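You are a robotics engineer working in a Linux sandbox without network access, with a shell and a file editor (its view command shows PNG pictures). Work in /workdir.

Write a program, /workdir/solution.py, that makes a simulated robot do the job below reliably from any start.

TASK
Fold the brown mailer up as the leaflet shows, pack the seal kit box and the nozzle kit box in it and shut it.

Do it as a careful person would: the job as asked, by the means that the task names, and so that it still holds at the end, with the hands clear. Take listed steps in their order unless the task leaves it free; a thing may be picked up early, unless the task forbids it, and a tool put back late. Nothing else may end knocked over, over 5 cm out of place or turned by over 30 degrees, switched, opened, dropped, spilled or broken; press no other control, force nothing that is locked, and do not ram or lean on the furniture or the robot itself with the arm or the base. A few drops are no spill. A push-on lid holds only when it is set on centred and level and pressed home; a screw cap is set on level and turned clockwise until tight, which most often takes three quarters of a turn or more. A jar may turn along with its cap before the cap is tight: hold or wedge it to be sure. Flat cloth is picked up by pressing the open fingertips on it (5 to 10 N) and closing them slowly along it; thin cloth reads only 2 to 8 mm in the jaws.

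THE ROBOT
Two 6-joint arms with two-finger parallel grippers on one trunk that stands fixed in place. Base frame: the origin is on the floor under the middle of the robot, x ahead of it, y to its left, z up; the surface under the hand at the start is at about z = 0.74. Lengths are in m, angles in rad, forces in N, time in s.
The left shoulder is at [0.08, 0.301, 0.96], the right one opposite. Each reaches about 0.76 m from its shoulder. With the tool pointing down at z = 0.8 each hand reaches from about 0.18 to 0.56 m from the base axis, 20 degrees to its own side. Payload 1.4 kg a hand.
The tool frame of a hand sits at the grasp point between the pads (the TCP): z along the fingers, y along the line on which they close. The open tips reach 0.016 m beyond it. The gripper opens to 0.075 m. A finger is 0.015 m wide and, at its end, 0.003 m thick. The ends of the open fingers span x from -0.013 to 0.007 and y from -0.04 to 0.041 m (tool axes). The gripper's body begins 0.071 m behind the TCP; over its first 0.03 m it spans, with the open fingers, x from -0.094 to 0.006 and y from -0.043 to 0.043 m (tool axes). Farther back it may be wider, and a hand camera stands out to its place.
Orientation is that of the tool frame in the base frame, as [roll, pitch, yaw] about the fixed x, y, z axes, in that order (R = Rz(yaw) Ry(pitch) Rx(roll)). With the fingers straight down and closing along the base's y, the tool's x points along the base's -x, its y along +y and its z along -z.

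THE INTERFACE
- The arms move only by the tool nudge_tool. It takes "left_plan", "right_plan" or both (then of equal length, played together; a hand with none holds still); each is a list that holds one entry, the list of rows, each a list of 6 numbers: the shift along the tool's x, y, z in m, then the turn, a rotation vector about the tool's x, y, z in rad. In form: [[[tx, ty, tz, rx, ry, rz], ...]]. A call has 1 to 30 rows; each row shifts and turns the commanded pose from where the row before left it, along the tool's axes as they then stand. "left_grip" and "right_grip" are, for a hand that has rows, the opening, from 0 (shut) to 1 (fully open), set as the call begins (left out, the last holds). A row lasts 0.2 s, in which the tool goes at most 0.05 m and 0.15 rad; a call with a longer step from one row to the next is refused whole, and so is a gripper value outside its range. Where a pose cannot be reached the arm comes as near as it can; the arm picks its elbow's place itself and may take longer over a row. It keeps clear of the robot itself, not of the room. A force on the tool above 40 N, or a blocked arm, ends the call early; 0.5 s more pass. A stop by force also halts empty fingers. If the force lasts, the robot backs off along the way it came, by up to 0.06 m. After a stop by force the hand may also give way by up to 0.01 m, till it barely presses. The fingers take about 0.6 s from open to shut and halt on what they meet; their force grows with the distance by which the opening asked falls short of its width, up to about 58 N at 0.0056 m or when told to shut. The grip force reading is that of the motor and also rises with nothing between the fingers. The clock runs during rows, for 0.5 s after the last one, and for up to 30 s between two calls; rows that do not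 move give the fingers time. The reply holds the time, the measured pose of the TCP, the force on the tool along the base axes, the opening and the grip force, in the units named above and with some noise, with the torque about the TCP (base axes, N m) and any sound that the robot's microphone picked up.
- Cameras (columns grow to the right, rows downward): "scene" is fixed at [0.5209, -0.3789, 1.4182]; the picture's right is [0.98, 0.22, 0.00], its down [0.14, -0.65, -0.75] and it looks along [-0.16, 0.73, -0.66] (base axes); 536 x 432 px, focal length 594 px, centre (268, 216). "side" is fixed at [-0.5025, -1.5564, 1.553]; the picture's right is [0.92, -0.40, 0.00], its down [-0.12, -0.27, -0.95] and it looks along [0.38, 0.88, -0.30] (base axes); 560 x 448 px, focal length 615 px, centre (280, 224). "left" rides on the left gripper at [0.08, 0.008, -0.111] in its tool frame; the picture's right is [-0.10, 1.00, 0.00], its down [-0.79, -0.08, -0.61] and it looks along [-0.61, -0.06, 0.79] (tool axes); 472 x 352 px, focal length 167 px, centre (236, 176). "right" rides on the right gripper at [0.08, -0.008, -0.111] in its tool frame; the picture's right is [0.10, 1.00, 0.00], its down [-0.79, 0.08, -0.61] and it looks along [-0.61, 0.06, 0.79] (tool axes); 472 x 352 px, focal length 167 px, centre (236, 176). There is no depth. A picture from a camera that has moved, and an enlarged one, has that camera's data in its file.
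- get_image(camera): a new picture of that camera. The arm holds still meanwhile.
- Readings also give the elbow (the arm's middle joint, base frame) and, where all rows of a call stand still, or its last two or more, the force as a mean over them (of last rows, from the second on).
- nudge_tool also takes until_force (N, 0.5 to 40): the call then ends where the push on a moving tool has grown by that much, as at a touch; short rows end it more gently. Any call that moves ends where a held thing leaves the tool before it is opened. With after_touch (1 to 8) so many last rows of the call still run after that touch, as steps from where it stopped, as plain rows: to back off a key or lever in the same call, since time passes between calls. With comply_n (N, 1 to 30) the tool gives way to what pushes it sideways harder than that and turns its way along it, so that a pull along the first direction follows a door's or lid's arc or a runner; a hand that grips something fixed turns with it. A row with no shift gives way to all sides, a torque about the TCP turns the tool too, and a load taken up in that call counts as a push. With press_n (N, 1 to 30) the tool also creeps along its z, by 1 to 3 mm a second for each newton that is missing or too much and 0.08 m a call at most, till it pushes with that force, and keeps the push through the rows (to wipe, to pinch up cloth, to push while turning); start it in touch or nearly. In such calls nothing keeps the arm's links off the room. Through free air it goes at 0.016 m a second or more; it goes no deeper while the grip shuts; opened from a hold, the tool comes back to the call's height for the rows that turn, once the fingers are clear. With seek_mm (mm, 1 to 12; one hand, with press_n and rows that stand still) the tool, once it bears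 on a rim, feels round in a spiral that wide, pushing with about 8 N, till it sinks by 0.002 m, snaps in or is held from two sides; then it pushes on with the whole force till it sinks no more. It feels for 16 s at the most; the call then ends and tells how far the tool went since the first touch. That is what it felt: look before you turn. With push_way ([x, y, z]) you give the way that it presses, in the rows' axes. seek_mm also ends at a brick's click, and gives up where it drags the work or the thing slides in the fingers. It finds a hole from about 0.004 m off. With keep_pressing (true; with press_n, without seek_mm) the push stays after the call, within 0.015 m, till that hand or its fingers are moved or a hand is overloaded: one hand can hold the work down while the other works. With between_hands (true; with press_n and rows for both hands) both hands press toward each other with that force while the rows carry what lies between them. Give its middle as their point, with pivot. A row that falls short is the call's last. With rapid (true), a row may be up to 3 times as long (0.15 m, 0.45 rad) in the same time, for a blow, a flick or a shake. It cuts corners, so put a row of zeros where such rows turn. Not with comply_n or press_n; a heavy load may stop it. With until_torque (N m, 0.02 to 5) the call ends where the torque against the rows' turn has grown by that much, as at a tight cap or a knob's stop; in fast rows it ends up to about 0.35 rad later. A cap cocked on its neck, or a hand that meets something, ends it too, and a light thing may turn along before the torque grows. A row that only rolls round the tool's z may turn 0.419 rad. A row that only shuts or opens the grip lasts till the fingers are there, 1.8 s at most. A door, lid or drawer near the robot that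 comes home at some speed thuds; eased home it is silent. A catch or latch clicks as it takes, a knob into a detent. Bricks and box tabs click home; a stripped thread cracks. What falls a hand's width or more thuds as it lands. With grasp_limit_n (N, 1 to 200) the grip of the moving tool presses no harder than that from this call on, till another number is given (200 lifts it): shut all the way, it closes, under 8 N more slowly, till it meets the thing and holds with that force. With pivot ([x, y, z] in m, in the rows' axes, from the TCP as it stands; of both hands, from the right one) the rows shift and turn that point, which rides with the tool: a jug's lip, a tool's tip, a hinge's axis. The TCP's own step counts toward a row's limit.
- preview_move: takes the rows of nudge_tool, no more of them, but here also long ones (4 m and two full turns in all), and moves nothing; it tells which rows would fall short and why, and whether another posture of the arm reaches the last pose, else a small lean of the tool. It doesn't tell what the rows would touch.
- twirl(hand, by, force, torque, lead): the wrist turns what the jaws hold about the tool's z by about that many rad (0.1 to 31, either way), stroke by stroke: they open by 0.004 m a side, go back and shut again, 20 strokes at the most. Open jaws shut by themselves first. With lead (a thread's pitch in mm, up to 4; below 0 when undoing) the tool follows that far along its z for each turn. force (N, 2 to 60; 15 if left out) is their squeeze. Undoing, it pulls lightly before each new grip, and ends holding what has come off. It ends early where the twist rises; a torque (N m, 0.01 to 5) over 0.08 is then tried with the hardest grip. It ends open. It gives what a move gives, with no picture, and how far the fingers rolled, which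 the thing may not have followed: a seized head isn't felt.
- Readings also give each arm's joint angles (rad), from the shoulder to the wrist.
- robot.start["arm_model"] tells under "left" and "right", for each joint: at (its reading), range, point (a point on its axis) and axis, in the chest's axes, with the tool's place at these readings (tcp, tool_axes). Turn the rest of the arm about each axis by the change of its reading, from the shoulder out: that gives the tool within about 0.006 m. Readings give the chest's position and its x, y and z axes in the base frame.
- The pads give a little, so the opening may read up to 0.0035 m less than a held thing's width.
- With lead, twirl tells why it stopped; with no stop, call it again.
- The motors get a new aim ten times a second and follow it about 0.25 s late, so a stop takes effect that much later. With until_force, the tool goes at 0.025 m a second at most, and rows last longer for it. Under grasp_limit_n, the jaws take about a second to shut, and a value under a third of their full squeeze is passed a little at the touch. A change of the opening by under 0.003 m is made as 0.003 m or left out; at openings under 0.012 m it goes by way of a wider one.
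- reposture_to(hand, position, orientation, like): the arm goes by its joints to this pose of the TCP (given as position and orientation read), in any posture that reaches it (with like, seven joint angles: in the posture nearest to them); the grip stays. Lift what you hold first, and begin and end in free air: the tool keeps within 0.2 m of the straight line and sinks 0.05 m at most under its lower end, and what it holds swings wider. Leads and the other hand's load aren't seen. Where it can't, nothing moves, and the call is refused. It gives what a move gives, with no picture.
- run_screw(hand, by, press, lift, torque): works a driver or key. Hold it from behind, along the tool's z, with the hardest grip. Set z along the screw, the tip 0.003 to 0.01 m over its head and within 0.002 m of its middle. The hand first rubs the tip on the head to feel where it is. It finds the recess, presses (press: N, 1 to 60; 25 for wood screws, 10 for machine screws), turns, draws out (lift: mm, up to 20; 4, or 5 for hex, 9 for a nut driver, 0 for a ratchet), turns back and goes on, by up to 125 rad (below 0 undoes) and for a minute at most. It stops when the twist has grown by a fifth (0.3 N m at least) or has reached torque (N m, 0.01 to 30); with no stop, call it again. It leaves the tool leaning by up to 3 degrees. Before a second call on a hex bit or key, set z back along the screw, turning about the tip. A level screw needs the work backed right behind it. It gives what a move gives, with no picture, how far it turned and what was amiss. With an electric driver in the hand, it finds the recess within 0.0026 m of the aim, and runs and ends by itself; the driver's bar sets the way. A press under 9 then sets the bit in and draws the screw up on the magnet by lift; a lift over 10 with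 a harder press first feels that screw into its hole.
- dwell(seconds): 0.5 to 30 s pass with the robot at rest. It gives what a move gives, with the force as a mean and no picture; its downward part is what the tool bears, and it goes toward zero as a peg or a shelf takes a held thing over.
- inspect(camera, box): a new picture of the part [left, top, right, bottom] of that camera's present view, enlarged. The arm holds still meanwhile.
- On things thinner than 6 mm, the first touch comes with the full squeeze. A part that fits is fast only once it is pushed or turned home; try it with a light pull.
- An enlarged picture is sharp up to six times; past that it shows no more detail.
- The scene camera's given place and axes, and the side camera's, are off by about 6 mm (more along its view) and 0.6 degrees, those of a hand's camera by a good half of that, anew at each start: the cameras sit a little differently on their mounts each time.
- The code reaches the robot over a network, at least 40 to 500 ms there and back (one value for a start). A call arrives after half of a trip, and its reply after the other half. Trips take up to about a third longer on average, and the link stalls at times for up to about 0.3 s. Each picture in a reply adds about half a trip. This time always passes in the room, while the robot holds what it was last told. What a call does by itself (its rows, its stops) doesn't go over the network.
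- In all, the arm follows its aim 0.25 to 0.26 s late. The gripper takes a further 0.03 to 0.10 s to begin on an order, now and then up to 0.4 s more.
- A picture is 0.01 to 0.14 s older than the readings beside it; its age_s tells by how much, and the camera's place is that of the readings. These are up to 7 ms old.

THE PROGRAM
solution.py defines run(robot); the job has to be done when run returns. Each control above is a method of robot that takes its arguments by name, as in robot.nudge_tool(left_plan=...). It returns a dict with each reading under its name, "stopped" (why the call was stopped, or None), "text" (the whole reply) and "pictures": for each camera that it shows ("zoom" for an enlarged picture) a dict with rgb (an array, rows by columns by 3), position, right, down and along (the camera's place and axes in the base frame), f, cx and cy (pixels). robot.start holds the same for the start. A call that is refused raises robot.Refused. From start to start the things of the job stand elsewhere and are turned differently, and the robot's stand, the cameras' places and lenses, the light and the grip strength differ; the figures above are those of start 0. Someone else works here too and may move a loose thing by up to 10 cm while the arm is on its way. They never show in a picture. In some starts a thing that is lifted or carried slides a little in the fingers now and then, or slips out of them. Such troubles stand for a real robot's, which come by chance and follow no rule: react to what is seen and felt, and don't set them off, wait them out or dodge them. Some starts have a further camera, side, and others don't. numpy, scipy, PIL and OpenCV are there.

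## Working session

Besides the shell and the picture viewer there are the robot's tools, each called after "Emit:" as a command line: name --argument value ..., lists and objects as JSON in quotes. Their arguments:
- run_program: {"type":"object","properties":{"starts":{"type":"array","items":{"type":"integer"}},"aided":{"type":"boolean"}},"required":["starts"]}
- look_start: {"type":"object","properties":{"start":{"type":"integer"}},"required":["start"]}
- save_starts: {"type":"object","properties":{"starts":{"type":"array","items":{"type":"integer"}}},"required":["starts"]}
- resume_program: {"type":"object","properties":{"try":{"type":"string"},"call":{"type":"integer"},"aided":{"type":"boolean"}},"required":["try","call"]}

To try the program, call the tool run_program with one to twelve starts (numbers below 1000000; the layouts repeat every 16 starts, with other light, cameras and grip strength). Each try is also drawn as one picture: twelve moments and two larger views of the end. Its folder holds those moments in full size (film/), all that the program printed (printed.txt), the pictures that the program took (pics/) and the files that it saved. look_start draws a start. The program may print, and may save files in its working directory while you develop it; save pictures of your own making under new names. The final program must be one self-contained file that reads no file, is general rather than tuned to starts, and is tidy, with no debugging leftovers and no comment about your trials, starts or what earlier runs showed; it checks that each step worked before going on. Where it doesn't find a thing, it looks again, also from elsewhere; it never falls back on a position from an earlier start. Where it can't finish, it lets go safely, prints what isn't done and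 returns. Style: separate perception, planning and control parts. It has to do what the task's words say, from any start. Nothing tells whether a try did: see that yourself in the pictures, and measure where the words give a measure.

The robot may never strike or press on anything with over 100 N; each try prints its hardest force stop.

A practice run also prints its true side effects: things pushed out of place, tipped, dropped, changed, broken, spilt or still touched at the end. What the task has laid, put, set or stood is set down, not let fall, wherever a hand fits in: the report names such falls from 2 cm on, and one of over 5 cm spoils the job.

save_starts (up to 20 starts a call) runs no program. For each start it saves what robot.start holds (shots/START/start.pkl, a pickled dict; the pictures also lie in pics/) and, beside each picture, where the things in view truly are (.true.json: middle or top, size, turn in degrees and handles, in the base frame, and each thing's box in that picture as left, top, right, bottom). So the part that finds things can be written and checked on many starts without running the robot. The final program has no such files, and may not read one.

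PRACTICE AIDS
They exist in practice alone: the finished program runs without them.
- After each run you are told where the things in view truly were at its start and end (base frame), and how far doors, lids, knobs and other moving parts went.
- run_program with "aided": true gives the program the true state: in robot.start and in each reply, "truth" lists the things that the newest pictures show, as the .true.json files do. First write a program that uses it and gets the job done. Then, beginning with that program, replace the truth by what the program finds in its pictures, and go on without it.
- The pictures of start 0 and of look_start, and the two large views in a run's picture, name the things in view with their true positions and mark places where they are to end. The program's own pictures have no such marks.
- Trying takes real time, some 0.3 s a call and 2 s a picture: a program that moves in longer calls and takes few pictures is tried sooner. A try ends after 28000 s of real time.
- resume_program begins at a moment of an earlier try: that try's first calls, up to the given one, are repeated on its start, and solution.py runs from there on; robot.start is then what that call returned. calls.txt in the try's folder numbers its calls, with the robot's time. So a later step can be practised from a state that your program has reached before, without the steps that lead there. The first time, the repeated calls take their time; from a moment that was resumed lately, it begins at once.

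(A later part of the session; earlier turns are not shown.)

```bash
cd /workdir && cp -r p w/p_ctx18 && cat p/f_plan.py
```

```text
# ======================================================================================
# Planning: what is where, and clear ways for the arms
# ======================================================================================

class Ground:
    """A map of the table's plane: where the table is, and how high whatever stands round the work place may be."""
    CELL = 10
    CELLS = map_cells(CELL)

    def __init__(self, heights, table):
        self.heights, self.table = heights, table
        self.tops = np.full(heights.shape, -1000.0)
        for cells, drop in ((1, 0), (2, 15), (3, 40)):
            spread = cv2.dilate(heights, cv2.getStructuringElement(cv2.MORPH_ELLIPSE, (2 * cells + 1,) * 2))
            self.tops = np.maximum(self.tops, np.where(spread > 0, TABLE_Z + spread - drop, -1000))

    @classmethod
    def within(cls, points, margin=0.0):
        """The cells within the hull of these points."""
        sides = ConvexHull(points[:, :2]).equations
        return (cls.CELLS @ sides[:, :2].T + sides[:, 2] <= margin).all(-1)

    @classmethod
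    def around(cls, seen, bare, ceilings):
        """Only the bare table and the gap between it and the robot are free. The broader a thing, the higher it may be."""
        regions, _ = ndimage.label(bare)
        bare = regions == np.bincount(regions[bare]).argmax()
        table = cls.within(cls.CELLS[bare & seen], -cls.CELL)
        gap = cls.within(np.vstack([cls.CELLS[bare], block((-200, -560), (TRUNK_FRONT + 60, 560))])) & ~table
        gap &= ndimage.binary_propagation(cls.CELLS[..., 0] < TRUNK_FRONT, mask=gap & ~bare) | bare
        depth = ndimage.distance_transform_edt(~(bare | gap)) * cls.CELL
        return cls(np.where(depth > 0, np.clip(3.5 * (depth - cls.CELL), 30, ceilings), 0), table | bare & seen)

    @lru_cache(8)
    def with_blocks(self, blocks):
        """The map with these things on it, each given by its corners."""
        heights = self.heights
        for corners in map(np.array, blocks):
            heights = np.maximum(heights, self.within(corners) * (corners[:, 2].max() - TABLE_Z))
        return Ground(heights, self.table)

    @cached_property
    def room(self):
        """How far each cell is from the nearest thing."""
        return (ndimage.distance_transform_edt(self.heights == 0) - ndimage.distance_transform_edt(self.heights > 0) - .5) * self.CELL

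    @cached_property
    def support(self):
        """How far each cell is within the table's edge."""
        return (ndimage.distance_transform_edt(self.table) - ndimage.distance_transform_edt(~self.table)) * self.CELL

    def at(self, values, points):
        cells = np.rint((points[..., :2] - self.CELLS[0, 0]) / self.CELL).astype(int)
        return values.ravel()[np.ravel_multi_index((cells[..., 0], cells[..., 1]), values.shape, "clip")]

    def clearance(self, points):
        return (points[..., 2] - self.at(self.tops, points)).min(-1)


def blocks(*things):
    """Things, each given by points on it, as a key for the map that has them on it."""
    return tuple(tuple(map(tuple, points[ConvexHull(points).vertices].round())) for points in things)


@dataclass
class Scene:
    """The mailer's pose and crease angles, the kit boxes that are not yet in it, and the bare surroundings."""
    mailer: np.ndarray
    angles: dict
    bare: Ground
    kits: list = field(default_factory=list)
    failures: list = field(default_factory=list)        # hands, each with a pose from which the present step has failed

    @property
    def ground(self):
        return self.bare.with_blocks(blocks(*(kit.outline for kit in self.kits)))

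    def points(self):
        return apply(self.mailer, card_points(self.angles))

    def without(self, kit):
        return replace(self, kits=[other for other in self.kits if other is not kit])


def carry_length(a, b):
    """One measure for how far apart two poses are."""
    distance, angle = apart(a, b)
    return np.hypot(distance, 3 * angle)


def above_trunk(points):
    return np.maximum(points[..., 0] - TRUNK_FRONT, points[..., 2] - TRUNK_TOP).min(-1) - 20


def room_clearance(parts, ground, wary=0):
    """Room left between an arm and the table, the things on it and the robot's own trunk, columns and mast."""
    fingers, palm, wrist, forearm = parts_points(parts[:2]), *(parts_points([part]) for part in parts[2:])
    every, hand = np.concatenate([fingers, palm, wrist, forearm], -2), np.concatenate([fingers, palm], -2)
    return np.min([above_trunk(every) - wary,
                   np.hypot(hand[..., 0] - SHOULDER["left"][0], np.abs(hand[..., 1]) - SHOULDER["left"][1]).min(-1) - 95,
                   np.hypot(every[..., 0], every[..., 1]).min(-1) - 70,
                   every[..., fingers.shape[-2]:, 2].min(-1) - TABLE_Z - 4, ground.clearance(every)], 0)


def arm_gap(parts, other, touching=True):
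    """Room left between an arm and the points of the other one, beyond what the robot insists on and, if asked, between the hands."""
    hand, told_hand, arm = other
    gaps = [parts_distance(parts[3:], told_hand) - 32, parts_distance(parts[:3], arm) - 32, parts_distance(parts[3:], arm) - 50]
    return np.min(gaps + ([parts_distance(parts[:2], hand) - 12, parts_distance(parts[2:3], hand) - 22] if touching else []), 0)


class Router:
    """Finds ways through free air for one arm while everything else stands still."""
    ROOM = 12

    def __init__(self, hand, opening, scene, other_arm, load=None, wary=0):
        """`wary` is the further room to leave to the robot's own body and other arm."""
        self.hand, self.opening, self.ground, self.other_arm = hand, opening, scene.ground, other_arm
        self.card, self.load, self.wary = scene.points(), load, wary
        self.random = np.random.default_rng(wary)

    def clearance(self, q, stride=3):
        parts = arm_parts(self.hand, q, self.opening)
        room = [parts_distance(parts, self.card[::stride]) - BOARD / 2, room_clearance(parts, self.ground, self.wary) + 8,
                arm_gap(parts, self.other_arm) + 8 - self.wary, place_of(parts[2][1])[..., 2] - TABLE_Z,
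                np.where(joint_margin(q) > .05, np.inf, -100)]
        if self.load:
            solid, grip = self.load
            places = parts[2][1] @ grip
            points = apply(places, solid.points)
            room += [solid.distance(places, self.card[::stride]), self.ground.clearance(points),
                     points[..., 2].min(-1) - TABLE_Z]
        return np.min(room, 0)

    def way_out(self, q, bends=2):
        """Corner points of the way from a tight place into free air that keeps the most room, in few straight pieces."""
        tool, steps = forward(self.hand, q), np.arange(0, 160, 6.0)
        here = self.clearance(q[None], 1)[0]
        if here > self.ROOM + 3:
            return [q]
        ways = vec(*[(0, 0, -1)] + [way for way in itertools.product((0, 1, -1), (0, 1, -1), (-3, -1.2, -.3)) if any(way[:2])])
        ways = np.vstack([unit(ways) @ tool[:3, :3].T, Z])
        paths = solve(self.hand, pose(ways[:, None] * steps[:, None]) @ tool)
        room = np.array([self.clearance(path, 1) for path in paths])
        least = np.minimum.accumulate(np.c_[room[:, 1], room[:, 1:]], 1)
        score = np.minimum(least - here, 2) - .004 * steps - .1 * np.linalg.norm(ways - ways[0], axis=1)[:, None]
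        usable = least > min(here - 1.5, 3)
        done = usable & (room > self.ROOM + 3)
        if done.any():
            return [q, paths.reshape(-1, 6)[np.where(done, score, -np.inf).argmax()]]
        usable[:, :2] = False
        if not bends or not usable.any():
            raise Trouble(f"the {self.hand} hand has no clear way in or out")
        return [q] + self.way_out(paths.reshape(-1, 6)[np.where(usable, score + room + .05 * steps, -np.inf).argmax()], bends - 1)

    @staticmethod
    def line(a, b):
        return np.linspace(a, b, int(np.abs((b - a) * (5, 5, 4, 3, 2.5, 1.2)).sum() * 6) + 2)

    def free(self, a, b):
        return self.clearance(self.line(a, b)).min() > self.ROOM

    def connect(self, start, goal):
        """Corner points of a way between two postures, found by growing a tree from each."""
        if self.free(start, goal):
            return [start, goal]
        trees = [[(start, None)], [(goal, None)]]
        for attempt in range(1200):
            aim = start + self.random.random() * (goal - start) + self.random.normal(0, .25 + attempt / 1500, 6)
            ends = []
            for tree in trees[::1 if attempt % 2 else -1]:
                near = min(tree, key=lambda node: np.abs(node[0] - aim).sum())
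                line = self.line(near[0], aim)
                reached = np.argmin(np.r_[self.clearance(line)[1:] > self.ROOM, False])
                if not reached:
                    break
                tree.append((line[reached], near))
                ends.append(line[reached])
                aim = ends[0]
            if len(ends) == 2 and np.allclose(*ends):
                return self.shorten(self.branch(trees[0][-1])[::-1] + self.branch(trees[1][-1])[1:])
        raise Trouble(f"the {self.hand} arm has no clear way")

    @staticmethod
    def branch(node):
        return [node[0]] + (Router.branch(node[1]) if node[1] else [])

    def shorten(self, corners):
        for _ in range(3):
            points = [p for a, b in zip(corners, corners[1:]) for p in np.linspace(a, b, 3, endpoint=False)] + corners[-1:]
            corners, at = points[:1], 0
            while at < len(points) - 1:
                at = next((k for k in range(len(points) - 1, at + 1, -1) if self.free(points[at], points[k])), at + 1)
                corners.append(points[at])
        return corners

    def route(self, start, goal):
        """Hand poses for the way through free air, and for the way in to the goal."""
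        leave, arrive = self.way_out(start), self.way_out(goal)[::-1]
        corners = self.connect(leave[-1], arrive[0])
        through = leave + [q for a, b in zip(corners, corners[1:]) for q in self.line(a, b)[1:]]
        return forward(self.hand, np.array(through)), forward(self.hand, np.array(arrive))


# ======================================================================================
# Planning: choosing among ways to make a stroke
# ======================================================================================

@dataclass
class Strokes:
    """Candidates for one stroke of a hand, in the mailer's frame. Axis 0 counts candidates, axis 1 stations.

    `states` are the crease angles at each station. The fingertips may touch the panels in `touched`,
    and the whole fingers those in `held`. `press` is the most that the hand pushes down.
    """
    tools: np.ndarray
    openings: np.ndarray
    states: list
    cost: np.ndarray
    touched: tuple = ()
    held: tuple = ()
    notes: dict = field(default_factory=dict)
    press: float = 0

    def __post_init__(self):
        self.openings = np.broadcast_to(self.openings, self.tools.shape[:2]).astype(float)
        self.cost = np.broadcast_to(self.cost, len(self.tools)).astype(float)

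    def __len__(self):
        return len(self.tools)

    def __getitem__(self, which):
        return replace(self, tools=self.tools[which], openings=self.openings[which], cost=self.cost[which],
                       notes={name: values[which] for name, values in self.notes.items()})

    def keep(self, room, least, enough, weight):
        """Drops the candidates with too little room and charges the others for what they lack."""
        return replace(self, cost=self.cost + weight * (1 - np.minimum(room / enough, 1)) ** 2)[room >= least]

    def __add__(self, other):
        def both(a, b):
            return np.concatenate([a, b])
        return replace(self, tools=both(self.tools, other.tools), openings=both(self.openings, other.openings),
                       cost=both(self.cost, other.cost), notes={name: both(self.notes[name], other.notes[name]) for name in self.notes})

    def best(self, count):
        return self[np.argsort(self.cost)[:count]]

    def thinned(self, count):
        """So many of the candidates: most of the cheap ones and fewer of the dear."""
        if len(self) <= count:
            return self
        shuffled = np.random.default_rng(0).permutation(len(self))
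        share = np.linspace(0, 1, count) ** 2
        return self[shuffled[np.argsort(self.cost[shuffled], kind="stable")][np.arange(count) + (share * (len(self) - count)).astype(int)]]


def card_room(strokes, slack):
    """The room between each candidate's hand and the card that it should not touch; exact down to `slack` below nothing."""
    room = np.full(len(strokes), np.inf)
    for station in np.argsort(-np.abs(np.arange(len(strokes.states)) - len(strokes.states) / 2)):
        alive = np.flatnonzero(room + slack >= 1)
        state = strokes.states[station]
        others = [name for name in PANELS if name not in strokes.touched + strokes.held]
        apart_from, touched, everything = card_points(state, others), card_points(state, strokes.touched), card_points(state)[::3]
        for some in np.array_split(alive, len(alive) // 200 + 1) if len(alive) else ():
            tools = strokes.tools[some, station]
            fingers = finger_parts(tools, strokes.openings[some, station])
            tips = cKDTree(np.vstack([place_of(places) for _, places in fingers]))
            near = np.vstack([apart_from[tips.query(apart_from, distance_upper_bound=125)[0] < 125],
                              touched[tips.query(touched)[0] > 18]])
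            room[some] = np.min([room[some], parts_distance(fingers, near) - BOARD / 2,
                                 (PALM.distance(tools, everything) - BOARD / 2) * .6 - 1], 0)
    return room


def clear_of_card(strokes, slack=0):
    """The candidates whose hand touches the card only where it should, or elsewhere bends it by `slack` at the most."""
    return strokes.keep(card_room(strokes, slack) + slack, 1, 8, 3)


def mostly_clear_of_card(strokes):
    """The candidates that are clear of the card; where there are hardly any, also those that brush it."""
    for slack in (0, 3, 6, 10):
        clear = clear_of_card(strokes, slack)
        if len(clear) >= 6:
            break
    return clear


def within_reach(strokes, hand, mailer):
    margin = joint_margin(solve(hand, mailer @ strokes.tools)).min(1)
    return strokes.keep(margin, .08, .3, 1.5)


def pressing_parts(hand, q, opening, press):
    """The arm as it is told to go, so as to push down with this force."""
    return arm_parts(hand, command_for(hand, q, -press * Z), opening)


def clear_of_room(strokes, hand, scene):
    q = solve(hand, scene.mailer @ strokes.tools)
    room = room_clearance(arm_parts(hand, q, strokes.openings), scene.ground)
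    if strokes.press:
        room = np.minimum(room, above_trunk(parts_points(pressing_parts(hand, q, strokes.openings, strokes.press))) + 6)
    return strokes.keep(room.min(1), 0, 15, 1.5)


def arm_clear_of_card(strokes, hand, scene):
    room = np.full(len(strokes), np.inf)
    for station, state in enumerate(strokes.states):
        parts = arm_parts(hand, solve(hand, scene.mailer @ strokes.tools[:, station]), 0.0)
        room = np.minimum(room, parts_distance(parts[3:], apply(scene.mailer, card_points(state)[::7])))
    return strokes.keep(room, 8, 20, 1)


def feasible(strokes, hand, scene):
    """The candidates that this arm can make, cheapest first."""
    for tool in (tool for failed, tool in scene.failures if failed == hand):
        strokes = replace(strokes, cost=strokes.cost + 1.2 * np.exp(-(carry_length(tool, scene.mailer @ strokes.tools[:, 0]) / 50) ** 2))
    strokes = clear_of_room(within_reach(strokes, hand, scene.mailer).thinned(300), hand, scene)
    return arm_clear_of_card(strokes, hand, scene).best(300)


def rough_cost(strokes, hand, places, ground):
    """A quick guess at what the cheapest candidate costs with the mailer at each of these places."""
    strokes, costs = strokes.thinned(70), []
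    stations = np.unique(np.linspace(0, len(strokes.states) - 1, 5).round().astype(int))
    marks = vec((-94, -43, -87), (-94, 43, -87), (102, 0, -120), (-44, 0, -211), (-75, 0, -260))
    for some in np.array_split(places, len(places) // 200 + 1):
        tools = some[:, None, None] @ strokes.tools[:, stations]
        margin, points = joint_margin(solve(hand, tools)).min(-1), apply(tools, marks)
        room = np.minimum(ground.clearance(points), above_trunk(points)).min(-1)
        cost = strokes.cost + 1.5 * (1 - np.minimum(margin / .3, 1)) ** 2
        costs.append(np.where((margin > .1) & (room > 5), cost, np.inf).min(1, initial=np.inf))
    return np.concatenate(costs)


def swept_points(strokes, hand, mailer, until=None):
    """Points on the arm through the stations of the first candidate."""
    q, openings = solve(hand, mailer @ strokes.tools[0, :until]), strokes.openings[0, :until]
    return arm_points(arm_parts(hand, q, openings), strokes.press and pressing_parts(hand, q[-1], openings[-1], strokes.press))


def clear_of_arm(strokes, hand, mailer, other_arm):
    q, openings = solve(hand, mailer @ strokes.tools[:, 0]), strokes.openings[:, 0]
    gap = np.minimum(arm_gap(arm_parts(hand, q, openings), other_arm), arm_gap(pressing_parts(hand, q, openings, strokes.press), other_arm, False))
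    return strokes.keep(gap, 0, 20, 1.5)


@dataclass
class Choice:
    """The hand and the candidate for a step, and the candidate with which the other hand holds the card."""
    hand: str
    stroke: Strokes
    hold: Strokes = None

    @property
    def cost(self):
        return self.stroke.cost[0] + (self.hold.cost[0] if self.hold else 0)

    @property
    def notes(self):
        return {name: values[0] for name, values in self.stroke.notes.items()}


def cheapest(choices):
    return min((choice for choice in choices if choice and choice.stroke), key=lambda choice: choice.cost, default=None)


@dataclass
class Step:
    """One step of the job, planned for the shape that the mailer has at `angles`.

    Each kind of step gives its candidates (`strokes`), the angles that it should leave (`outcome`),
    and whether the scene shows that it is `done`.
    """
    angles: dict = field(default=None, kw_only=True)
    HELD_UNTIL = None       # the station from which on the other hand need not hold the card
    PRESS, PINNED = 0, 18   # the forces with which the hand that makes the step, and the other, press the card down
    SHOWS = True            # whether pictures can tell that the step is still to be made
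    SLOPE = 36              # how steeply the hands' cameras look down to tell what has come of it

    def holds(self, states):
        """Candidates for the other hand, if it has to hold the card meanwhile."""
        return None

    def outcome(self):
        return {}

    @cached_property
    def options(self):
        strokes = self.strokes()
        holds = self.holds(strokes.states)
        return mostly_clear_of_card(replace(strokes.thinned(6000), press=self.PRESS)), holds and mostly_clear_of_card(replace(holds, press=self.PINNED))

    def rate(self, places, scene):
        """A quick guess at the step's cost with the mailer at each of these places."""
        (strokes, holds), costs = self.options, [np.full(len(places), np.inf)]
        for hand in HANDS if strokes else ():
            cost = rough_cost(strokes, hand, places, scene.ground)
            if holds:
                crossing = MIRROR[hand] * (places[:, 1, :3] @ place_of(strokes.tools).reshape(-1, 3).mean(0))
                cost += np.maximum(crossing - 30, 0) / 20
                alive = np.isfinite(cost)
                cost[alive] += rough_cost(holds.thinned(25), OTHER[hand], places[alive], scene.ground).clip(max=3)
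            costs.append(cost)
        return np.min(costs, 0)

    def choose(self, scene):
        """The cheapest way to make the step, if there is one."""
        (strokes, holds), choices = self.options, []
        for hand in HANDS:
            options = feasible(strokes, hand, scene)
            if holds is None or not options:
                choices += [Choice(hand, options[:1])] if options else []
                continue
            holders = feasible(holds, OTHER[hand], scene).thinned(120)
            for number in np.unique(np.geomspace(1, len(options), 12).astype(int) - 1) if holders else ():
                option = options[number:number + 1]
                if all(option.cost[0] + holders.cost[0] < choice.cost for choice in choices):
                    swept = swept_points(option, hand, scene.mailer, self.HELD_UNTIL)
                    hold = clear_of_arm(holders, OTHER[hand], scene.mailer, swept).best(1)
                    choices += [Choice(hand, option, hold)] if hold else []
        return cheapest(choices)


# ======================================================================================
# Planning: where to look from
# ======================================================================================

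def in_sight(cameras, points, opening=0):
    """The share of these points that a hand's camera sees past its own fingers."""
    local = apply(inverse(cameras), points)
    across, down = np.moveaxis(local[..., :2] / np.maximum(local[..., 2:], 1), -1, 0)
    lowest = np.select([np.abs(across) > .95, np.abs(across) < opening / 280], [.6, .35], -.14)
    return ((np.abs(across) < 1.3) & (down > -1) & (down < lowest)).mean(-1)


def free_poses(hand, low, high, most_lean, count):
    """Hand poses of all sorts within a box that the arm reaches easily."""
    random, (axes, _) = np.random.default_rng(0), attitudes(most_lean)
    tools = pose(random.uniform(low, high, (count, 3)), random.choice(axes, count))
    return tools[joint_margin(solve(hand, tools)) > .16]


def survey_poses(hand, mount, router, blank, count):
    """Poses, as unlike each other as can be, from which a hand's camera sees much of the flat blank."""
    outline = apply(blank, OUTLINES[1:].reshape(-1, 3)[::3])
    middle = (outline.mean(0) * 2 + (380, 0, TABLE_Z)) / 3
    tools = free_poses(hand, (250, middle[1] - 230, TABLE_Z + 75), middle + (170, 230, 190), 50, 12000)
    tools = tools[np.argsort(-in_sight(tools @ mount, outline) + np.linalg.norm(place_of(tools) - middle, axis=1) / 1500)[:len(tools) // 5]]
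    tools = tools[router.clearance(solve(hand, tools)) > 23]
    if len(tools) < count:
        raise Trouble(f"the {hand} hand cannot look at the blank")
    q, chosen = solve(hand, tools) * (2.5, 1.5, 1.2, 1.2, 1.2, .7), [0]
    while len(chosen) < count:
        chosen.append(np.linalg.norm(q[:, None] - q[chosen], axis=-1).min(1).argmax())
    return tools[sorted(chosen, key=lambda number: q[number, 5])]


def lookout(hand, mount, router, target, watcher, slope):
    """A pose at its own side from which a hand's camera looks down on these points without hiding them from the watcher."""
    middle, height = (target.min(0) + target.max(0)) / 2, TABLE_Z + np.interp(slope, (15, 36), (40, 110))
    aside = middle[1] - MIRROR[hand] * 440
    tools = free_poses(hand, (210, aside - 110, height), (480, aside + 110, height + 130), 40, 12000)
    eyes = place_of(tools @ mount) - middle
    cost = (6 * (1 - in_sight(tools @ mount, target[::len(target) // 30 + 1])) + ((np.linalg.norm(eyes, axis=1) - 480) / 120) ** 2 +
            ((np.degrees(np.arcsin(unit(eyes)[:, 2])) - slope) / (.4 * slope)) ** 2 + 2 * (1 + tools[:, 2, 2]) + (solve(hand, tools)[:, 5] / 2) ** 2)
    tools, cost = tools[np.argsort(cost)[:250]], np.sort(cost)[:250]
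    q, target = solve(hand, tools), target[::len(target) // 60 + 1]
    sight_lines = np.linspace(target, target + 520 * unit(watcher - target), 14).reshape(-1, 3)
    cost += np.where(router.clearance(q) > 23, 0, np.inf) + 4 * (parts_distance(arm_parts(hand, q, FULL_OPENING), sight_lines) < 12)
    if not np.isfinite(cost).any():
        raise Trouble(f"the {hand} arm has no place to wait")
    return tools[cost.argmin()]
```

```bash
cd /workdir && sed -n 1,420p p/g_strokes.py
```

```text
# ======================================================================================
# Planning: holding and moving the mailer
# ======================================================================================

UPRIGHT = 95        # a wall is stood up a little past the vertical


@lru_cache
def attitudes(most_lean=60):
    """Hand orientations all round, leaning up to so far from straight down, with their leans."""
    rows = [(lean, toward, roll) for lean in np.arange(0, most_lean + 1, 10.0)
            for toward in np.linspace(0, 360, max(1, round(28 * sin(lean))), endpoint=False) for roll in range(0, 360, 15)]
    lean, toward, roll = np.array(rows).T
    return turn(heading(toward + 90), lean) @ turn(Z, roll) @ TOOL_DOWN, lean


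def pins(spots, states, most_lean=40):
    """Ways to press on something with the shut fingertips. Each spot is a point, with a cost for pressing there."""
    axes, lean = (values[::2] for values in attitudes(most_lean))
    spot, which = (values.astype(int) for values in grid(range(len(spots)), range(len(axes))))
    spots, axes = vec(*spots)[spot], axes[which]
    corner = -np.clip(axes[:, 2, :3] * 8, -1, 1) * (TIP_HALF_WIDTH, TIP_THICKNESS, 0)
    tools = pose(spots[:, :3], axes) @ pose(-corner)
    return Strokes(np.repeat(tools[:, None], len(states), 1), 0, states, spots[:, 3] + (lean[which] / 45) ** 2,
                   touched=("floor",) + tuple(f"{side} {name}" for side in SIDES for name in ("outer", "top", "inner")), notes={"at": corner})


def edge_grasps(notes, y, outward):
    """Hand poses that take a panel of the flat blank by its faces, over an edge that runs along x."""
    across = np.multiply.outer(notes["flip"], X)
    inward = np.broadcast_to(-outward * Y, across.shape)
    axes = np.stack([across, np.cross(inward, across), inward], -1)
    return pose(np.multiply.outer(notes["x"], X) + (0, y, BOARD / 2), axes) @ turn(Y, notes["pitch"])


def side_panels(side):
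    return tuple(f"{side} {name}" for name in ("outer", "top", "inner", "front ear", "back ear"))


def wall_pinches(states):
    """Ways to hold the mailer still by its front wall, or else by a side wall that is locked.

    The front wall must not lean inward, or the side walls would catch on it.
    """
    def pinches(wall, places, cost, held):
        notes = dict(zip(("x", "flip", "pitch"), grid(places, (1, -1), range(-45, 46, 15))))
        tools = wall @ panel_poses({"front": 90})["front"] @ edge_grasps(notes, 24 - LID_Y, -1)
        return mostly_clear_of_card(Strokes(np.repeat(tools[:, None], len(states), 1), 28, states, cost + (notes["pitch"] / 45) ** 2, held=held))

    strokes = pinches(PANELS["front"].fold(-2.5), (-58, -45, -28, 28, 45, 58), 0, ("front",))
    for side in (side for side in SIDES if side + " outer" in locked(states[0])):
        strokes += pinches(turn(Z, 90 * SIDES[side]) @ pose((HALF_DEPTH - 84.5) * Y), SIDES[side] * vec(-25, -10, 5), 1.5, side_panels(side))
        strokes.held += side_panels(side)
    return strokes


@dataclass
class Lead(Step):
    """One hand takes the mailer by its raised front wall and leads it through places, given in its present frame."""
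    places: np.ndarray
    name = "moving the mailer"

    def states(self):
        return [{**self.angles, "place": place} for place in self.places]

    def strokes(self):
        notes = dict(zip(("x", "flip", "pitch"), grid((-50, -28, 28, 50), (1, -1), (-30, -15, 0, 15, 30))))
        states = [{**state, "front": np.clip(state["front"], 80, 90)} for state in self.states()]
        states = [self.angles] * 2 + states + [{**states[-1], "front": 90 if "front" in locked(self.angles) else UPRIGHT}] * 2
        tools = np.stack([panel_poses(state)["front"] @ edge_grasps(notes, 24 - LID_Y, -1) for state in states], 1)
        tools[:, [0, -1]] = tools[:, [0, -1]] @ pose(-40 * Z)
        return Strokes(tools, 26, states, (notes["pitch"] / 35) ** 2 + (notes["x"] / 100) ** 2, held=("front",), notes=notes)

    def outcome(self):
        return {"front": 87}


class Shove(Lead):
    """While no wall stands, the fingertips press on the floor panel and slide the blank along without turning it."""

    def strokes(self):
        states = self.states()
        states = states[:1] + states + states[-1:]
        strokes = pins([(x, 35, BOARD, abs(x) / 100) for x in (0, -50, 50)], states)
        strokes.tools = np.array([state["place"] for state in states]) @ strokes.tools
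        strokes.tools[:, [0, -1]] = pose(20 * Z) @ strokes.tools[:, [0, -1]]
        return strokes

    def outcome(self):
        return {}


@dataclass
class Rock(Lead):
    """The mailer is tipped onto one side, which bends that side's crease against the table, so a finger fits under it."""
    side: str
    places: np.ndarray = field(init=False)
    TILTS = np.array([0, 1, 2, 3, 4, 3, 2, 1, 0]) * 13.5

    def __post_init__(self):
        edge = vec(SIDES[self.side] * OUTER_X, 0, 0)
        self.name = f"raising the {self.side} side wall"
        self.places = pose(edge + np.outer(np.minimum(self.TILTS / 5, 3), Z)) @ turn(Y, SIDES[self.side] * self.TILTS) @ pose(-edge)

    def states(self):
        return [{**state, self.side + " outer": max(tilt, state[self.side + " outer"])} for state, tilt in zip(super().states(), self.TILTS)]

    def outcome(self):
        return {"front": 87, self.side + " outer": 15}

    def done(self, scene):
        return scene.angles[self.side + " outer"] > 8


# ======================================================================================
# Planning: the strokes that fold the card
# ======================================================================================

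def sprung_back(bend):
    """The angle at which a crease comes to rest after being held at this one."""
    return .65 * max(bend - 12, 0)


@dataclass
class Roll(Step):
    """One hand raises a flap: a finger pins the card behind the crease while the other carries the edge round.

    The hand leans over and back several times, and takes the edge higher up on its finger each time.
    """
    flap: str
    length: float           # from the crease to the edge that is pushed
    spots: tuple            # places along the crease
    END, PRESS = 140, 22

    @property
    def name(self):
        return f"raising the {self.flap} flap"

    @property
    def rest(self):
        return max(self.angles[self.flap], 0)

    def raised(self, angle):
        return replace(self, angles={**self.angles, self.flap: angle})

    @property
    def behind(self):
        """How far behind the crease the card is pinned."""
        return min(FULL_OPENING - 4.5 - self.length * cos(max(self.rest - 12, 0)), 20)

    def carried(self, lean):
        """The angle to which the flap is carried if its edge does not slide on the finger."""
        return min(self.END, lean + np.degrees(np.arcsin(min(1, sin(self.rest) + self.behind / self.length * sin(lean)))))

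    def opening(self, lean, angle):
        return max(self.behind * cos(lean) + self.length * cos(angle - lean), BOARD)

    def tool(self, notes, lean, opening, height=0.0):
        """The hand's pose, and the point of it that pins the card."""
        panel = PANELS[self.flap]
        spot, flip, pitch = (np.asarray(notes[name]) for name in ("spot", "flip", "pitch"))
        across = np.multiply.outer(flip, panel.axis)
        upright = pose(axes=np.stack([across, np.cross(-Z, across), np.broadcast_to(-Z, across.shape)], -1))
        pin = np.stack([TIP_HALF_WIDTH * np.sign(pitch), -np.sign(upright[..., :3, 1] @ panel.out) * opening / 2, 0 * flip], -1)
        on_card = panel.pivot - self.behind * panel.out + np.multiply.outer(spot, np.abs(panel.axis)) + (BOARD / 2 + height) * Z
        return pose(on_card) @ turn(panel.axis, lean) @ upright @ turn(Y, -pitch) @ pose(-pin), pin

    def leaning(self, lean):
        notes = dict(zip(("spot", "flip", "pitch", "lean"), grid(self.spots, (1, -1), np.arange(-40, 46, 5), [lean])))
        rest, end = sprung_back(self.END), lean + 88
        last = self.raised(rest / 2)
        stations = [(self, 0, FULL_OPENING, 30, self.rest), (self, -3, FULL_OPENING, 0, self.rest),
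                    (self, lean, self.opening(lean, lean), 0, lean), (last, 0, FULL_OPENING, 0, last.rest),
                    (last, lean, last.opening(lean, end), 0, end), (last, lean / 2, FULL_OPENING, 5, rest)]
        return Strokes(np.stack([station[0].tool(notes, *station[1:4])[0] for station in stations], 1),
                       [station[2] for station in stations], [self.raised(station[4]).angles for station in stations],
                       (notes["pitch"] / 35) ** 2 + (52 - lean) / 7, held=(PANELS[self.flap].parent, self.flap), notes=notes, press=self.PRESS)

    @cached_property
    def options(self):
        return clear_of_card(self.leaning(51)) + clear_of_card(self.leaning(45)) + clear_of_card(self.leaning(39)), None

    def outcome(self):
        return {self.flap: sprung_back(self.END)}

    def done(self, scene):
        return max(scene.angles[self.flap], scene.angles["back"] if self.flap == "tuck" else 0) > 58


@dataclass
class Hoist(Step):
    """One hand takes the raised tuck flap, draws the lid and the back wall up by it and bows the wall over."""
    name = "raising the back wall"
    DEPTH = 30
    FARTHEST = 8            # the station at which the crease is left to set

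    def stations(self, lean):
        """Angles of back wall, lid and tuck flap, and the force across the lid."""
        way = [(self.angles["back"], 0, lean, 0), (15, 6, lean, 1), (35, 7, lean, 1.2), (55, 7, lean, 1.3), (75, 7, lean / 2, 1.4),
               (95, 6, 0, 1.6), (114, 5, 5, 1.8), (130, 5, 15, 1.9), (146, 5, 28, 2), (115, 2, 12, .8), (88, 0, 0, 0)]
        return [(back, lid, 90 + lean - back - lid, force) for back, lid, lean, force in way]

    def state(self, station):
        return {**self.angles, **dict(zip(("back", "lid", "tuck"), station))}

    def tool(self, notes, station):
        return panel_poses(self.state(station))["tuck"] @ edge_grasps(notes, TUCK_END - self.DEPTH, 1)

    @staticmethod
    def force(station):
        return apply(turn(X, station[0] + station[1]), (0, .5, station[3]))

    def leaning(self, lean):
        notes = dict(zip(("x", "flip", "pitch"), grid((-30, 0, 30), (1, -1), (-30, -15, 0, 15, 30))))
        notes["lean"] = np.full(len(notes["x"]), float(lean))
        stations = self.stations(lean)
        stations = stations[:1] + stations + stations[-1:]
        tools = np.stack([self.tool(notes, station) for station in stations], 1)
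        tools[:, [0, -1]] = tools[:, [0, -1]] @ pose(-(self.DEPTH + 10) * Z)
        return Strokes(tools, [56, 56] + [BOARD] * (len(stations) - 3) + [30], [self.state(station) for station in stations],
                       (notes["pitch"] / 30) ** 2 + (notes["x"] / 40) ** 2 + (lean / 30) ** 2, held=("tuck",), notes=notes)

    def strokes(self):
        return self.leaning(0) + self.leaning(12) + self.leaning(-10)

    def holds(self, states):
        return pins([(s * x, y, BOARD, (x - 130) / 20 - y / 100) for s in (1, -1) for x in (130, 138) for y in (-32, -18)], states[6:10])

    def outcome(self):
        return {"back": 82, "lid": 0, "tuck": 0}

    def done(self, scene):
        return scene.angles["back"] > 58


def crease_moment(flap, angle, rest):
    """What it takes to hold a crease at this angle, in N mm."""
    panel = PANELS[flap]
    length = np.ptp(panel.outline[np.abs((panel.outline - panel.hinge) @ panel.outward) < 2] @ panel.axis[:2])
    return .022 * length * max(0, angle - max(rest, sprung_back(angle)))


def shank(pad, back):
    """Points along the edges of the lower part of the fingers; pad and back scale a finger's thickness along y."""
    return np.vstack([along_edges([(x0, y * TIP_THICKNESS, 0), (x1, y * 7.5, -31), (x2, y * 16, -63)], 3.5, False)
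                      for x0, x1, x2 in ((6.3, 6.3, 6.3), (-6, -31, -63)) for y in (pad, back)])


def from_behind(flap, place, axes, spot, points, gap=0.0):
    """Poses with these axes at which the points just touch the outer face of a panel, their origin behind `spot`."""
    axes = pose(axes=inverse(place) @ axes)
    points = points @ axes[..., :3, :3].swapaxes(-1, -2)
    depth = np.where(PANELS[flap].covers(points[..., :2] + spot[..., None, :]), points[..., 2], 0).max(-1)
    return place @ pose(np.concatenate([spot, -(depth + gap)[..., None]], -1), axes)


@dataclass
class Sweep(Step):
    """The shut fingers push a flap round its crease from behind while the other hand holds the card down.

    Each kind of flap has its `spots`, the points of the flat blank at which the fingertips may push.
    """
    flap: str
    END, BEYOND, PRESS = 140, 10, 0         # the bend that is planned for, how far past it the hand aims, the last push

    @property
    def name(self):
        return f"folding the {self.flap}"

    @property
    def side(self):
        return SIDES[self.flap.split()[0]]

    def state(self, angle):
        return {**self.angles, self.flap: angle}

    def axes(self, notes, angle):
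        crease = panel_poses(self.angles)[self.flap][:3, :3] @ PANELS[self.flap].axis
        return turn(crease, notes["follow"] * (angle - self.angles[self.flap])) @ notes["axes"]

    def tool(self, notes, angle, gap=0.0):
        return from_behind(self.flap, panel_poses(self.state(angle))[self.flap], self.axes(notes, angle), notes["spot"], shank(1, -1), gap)

    def normal(self, angle):
        return panel_poses(self.state(angle))[self.flap][:3, 2]

    def force(self, notes, angle):
        panel = PANELS[self.flap]
        lever = (notes["spot"] - panel.hinge) @ panel.outward
        return crease_moment(self.flap, angle, self.angles[self.flap]) / lever * self.normal(angle)

    def strokes(self):
        (axes, _), spots = attitudes(), vec(*self.spots())
        which, spot, follow = grid(range(len(axes)), range(len(spots)), (0, .2, .4, .6))
        notes = {"axes": axes[which.astype(int)], "spot": spots[spot.astype(int)], "follow": follow}
        stations = [(self.angles[self.flap], 8)] + [(angle, 0) for angle in np.linspace(self.angles[self.flap], self.END, 5)]
        tips_lead = np.all([self.axes(notes, angle)[:, :3, 2] @ self.normal(angle) > sin(np.interp(angle, (0, 110), (-25, 12)))
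                            for angle, _ in stations], 0)
        notes = {name: values[tips_lead] for name, values in notes.items()}
        tools = np.stack([self.tool(notes, *station) for station in stations], 1)
        return Strokes(tools, 0, [self.state(angle) for angle, _ in stations],
                       (1 + tools[:, :, 2, 2]).mean(1) + .2 * spot[tips_lead] + .5 * notes["follow"], held=(self.flap,), notes=notes)

    def outcome(self):
        return {self.flap: 88}

    def done(self, scene):
        return scene.angles[self.flap] > 76


class Crease(Sweep):
    """The front or back wall is pressed far over, so that it will stay upright."""
    END, BEYOND, PRESS, SHOWS = 148, 0, 18, False

    @property
    def name(self):
        return f"creasing the {self.flap} wall"

    def spots(self):
        return [(x, 104 * PANELS[self.flap].outward[1]) for x in (60, -60, 25, -25)]

    def holds(self, states):
        return pins([(x, y, BOARD, 0) for x in (-140, -130, 130, 140) for y in (-32, -18, 0, 18, 32)], states[1::2])


class Ear(Sweep):
    PINNED = 14

    def spots(self):
        return [(122 * self.side, y * PANELS[PANELS[self.flap].parent].outward[1]) for y in (63, 70)]

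    def holds(self, states):
        return pins([(-self.side * x, y, BOARD, x / 200) for x in (35, 55, 70) for y in (-20, -5, 10)], states[1::2])


class Wing(Sweep):
    BEYOND, PINNED = 16, 8

    def spots(self):
        return [(119 * self.side, 156), (122 * self.side, 166)]

    def holds(self, states):
        return wall_pinches(states[1::2])

    def done(self, scene):
        return scene.angles[self.flap] > 82


@dataclass
class Stand(Step):
    """One hand stands the back wall upright by one of its ears."""
    name = "standing the back wall upright"
    SHOWS = False

    def by_ear(self, side):
        notes = dict(zip(("x", "flip", "pitch"), grid(SIDES[side] * vec(112, 119), (1, -1), range(-60, 61, 5))))
        states = [self.angles] * 2 + [{**self.angles, "back": angle} for angle in ((self.angles["back"] + UPRIGHT) / 2, UPRIGHT, UPRIGHT)]
        tools = np.stack([panel_poses(state)[side + " back ear"] @ edge_grasps(notes, 91, 1) for state in states], 1)
        tools[:, [0, -1]] = tools[:, [0, -1]] @ pose(-32 * Z)
        return Strokes(tools, (24, 24, BOARD, BOARD, 24), states, (1 + tools[:, :, 2, 2]).mean(1),
                       held=tuple(name for name in PANELS if "ear" in name), notes=notes)

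    def strokes(self):
        return self.by_ear("left") + self.by_ear("right")

    def outcome(self):
        return {"back": 87}

    def done(self, scene):
        return scene.angles["back"] > 83


@dataclass
class Wrap(Step):
    """One finger scoops a side up and rolls its inner wall over; the other backs the outer wall for the pinch."""
    side: str
    HELD_UNTIL, PINNED = -1, 8
    HIGHER = 6              # how much higher up the wall is pinched the second time, so that the fingertips can go down with it

    @property
    def name(self):
        return f"rolling in the {self.side} side wall"

    @property
    def fold(self):
        return max(self.angles[self.side + " top"] + self.angles[self.side + " inner"], 0)

    @property
    def sprung(self):
        """Whether the side has been rolled before. The open hand then takes it between both fingers."""
        return self.fold > 60

    def stations(self):
        """Angle of the outer wall, fold of the inner wall against it, the hand's lean, and its opening unless that follows."""
        rise = [(outer, self.fold, lean, 0) for outer, lean in np.linspace((self.angles[self.side + " outer"], 55), (92, 45), 6)]
        over = [station for station in ((92, 15, 45, 25), (91, 35, 45, 55), (90, 55, 45, 75)) if station[1] > self.fold]
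        down = [(90, fold, lean, None) for fold, lean in ((74, 45), (90, 40), (105, 34), (120, 27), (135, 18), (150, 8),
                                                          (160, 5), (167, 3), (174, 1), (180, 0))]
        return down if self.sprung else rise + over + down

    def state(self, station):
        top = np.interp(station[1], (0, 110, 160, 180), (0, 98, 98, 90))
        return {**self.angles, self.side + " outer": station[0], self.side + " top": top, self.side + " inner": station[1] - top}

    def tool(self, notes, station, gap=0.0):
        """The hand's pose and opening. Where room is short it begins steeply, close to the card's edge."""
        s, (outer, fold, lean, opening), flip, flap = SIDES[self.side], station, np.asarray(notes["flip"]), self.side + " inner"
        steep = notes["steep"] * np.interp(outer, (25, 88), (1, 0))
        axes = turn(Y, s * (lean - 18 * steep)) @ turn(Z, 90 * s * flip) @ TOOL_DOWN @ turn(Y, notes["pitch"] * (1 - steep))
        reach = np.interp(fold, (120, 150), (199, 214)) + 8 * steep        # pushed high up, the tab would jam on the floor
        spot = np.stack([s * reach, notes["y"]], -1)
        finger = shank(0, 1) * np.stack([flip ** 0, flip, flip ** 0], -1)[..., None, :]
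        tool = from_behind(flap, panel_poses(self.state(station))[flap], axes, spot, finger, gap)
        if opening is None:
            opening = np.minimum((OUTER_X + BOARD / 2 - s * tool[..., 0, 3]) / cos(lean), FULL_OPENING)
        return tool @ pose(np.multiply.outer(-flip * opening / 2, Y)), opening + 0 * flip

    def force(self, station):
        outer, fold, _, opening = station
        return turn(PANELS[self.side + " outer"].axis, outer + fold)[:3, 2] * (0 if opening is None else 1.8 if opening else .7)
```

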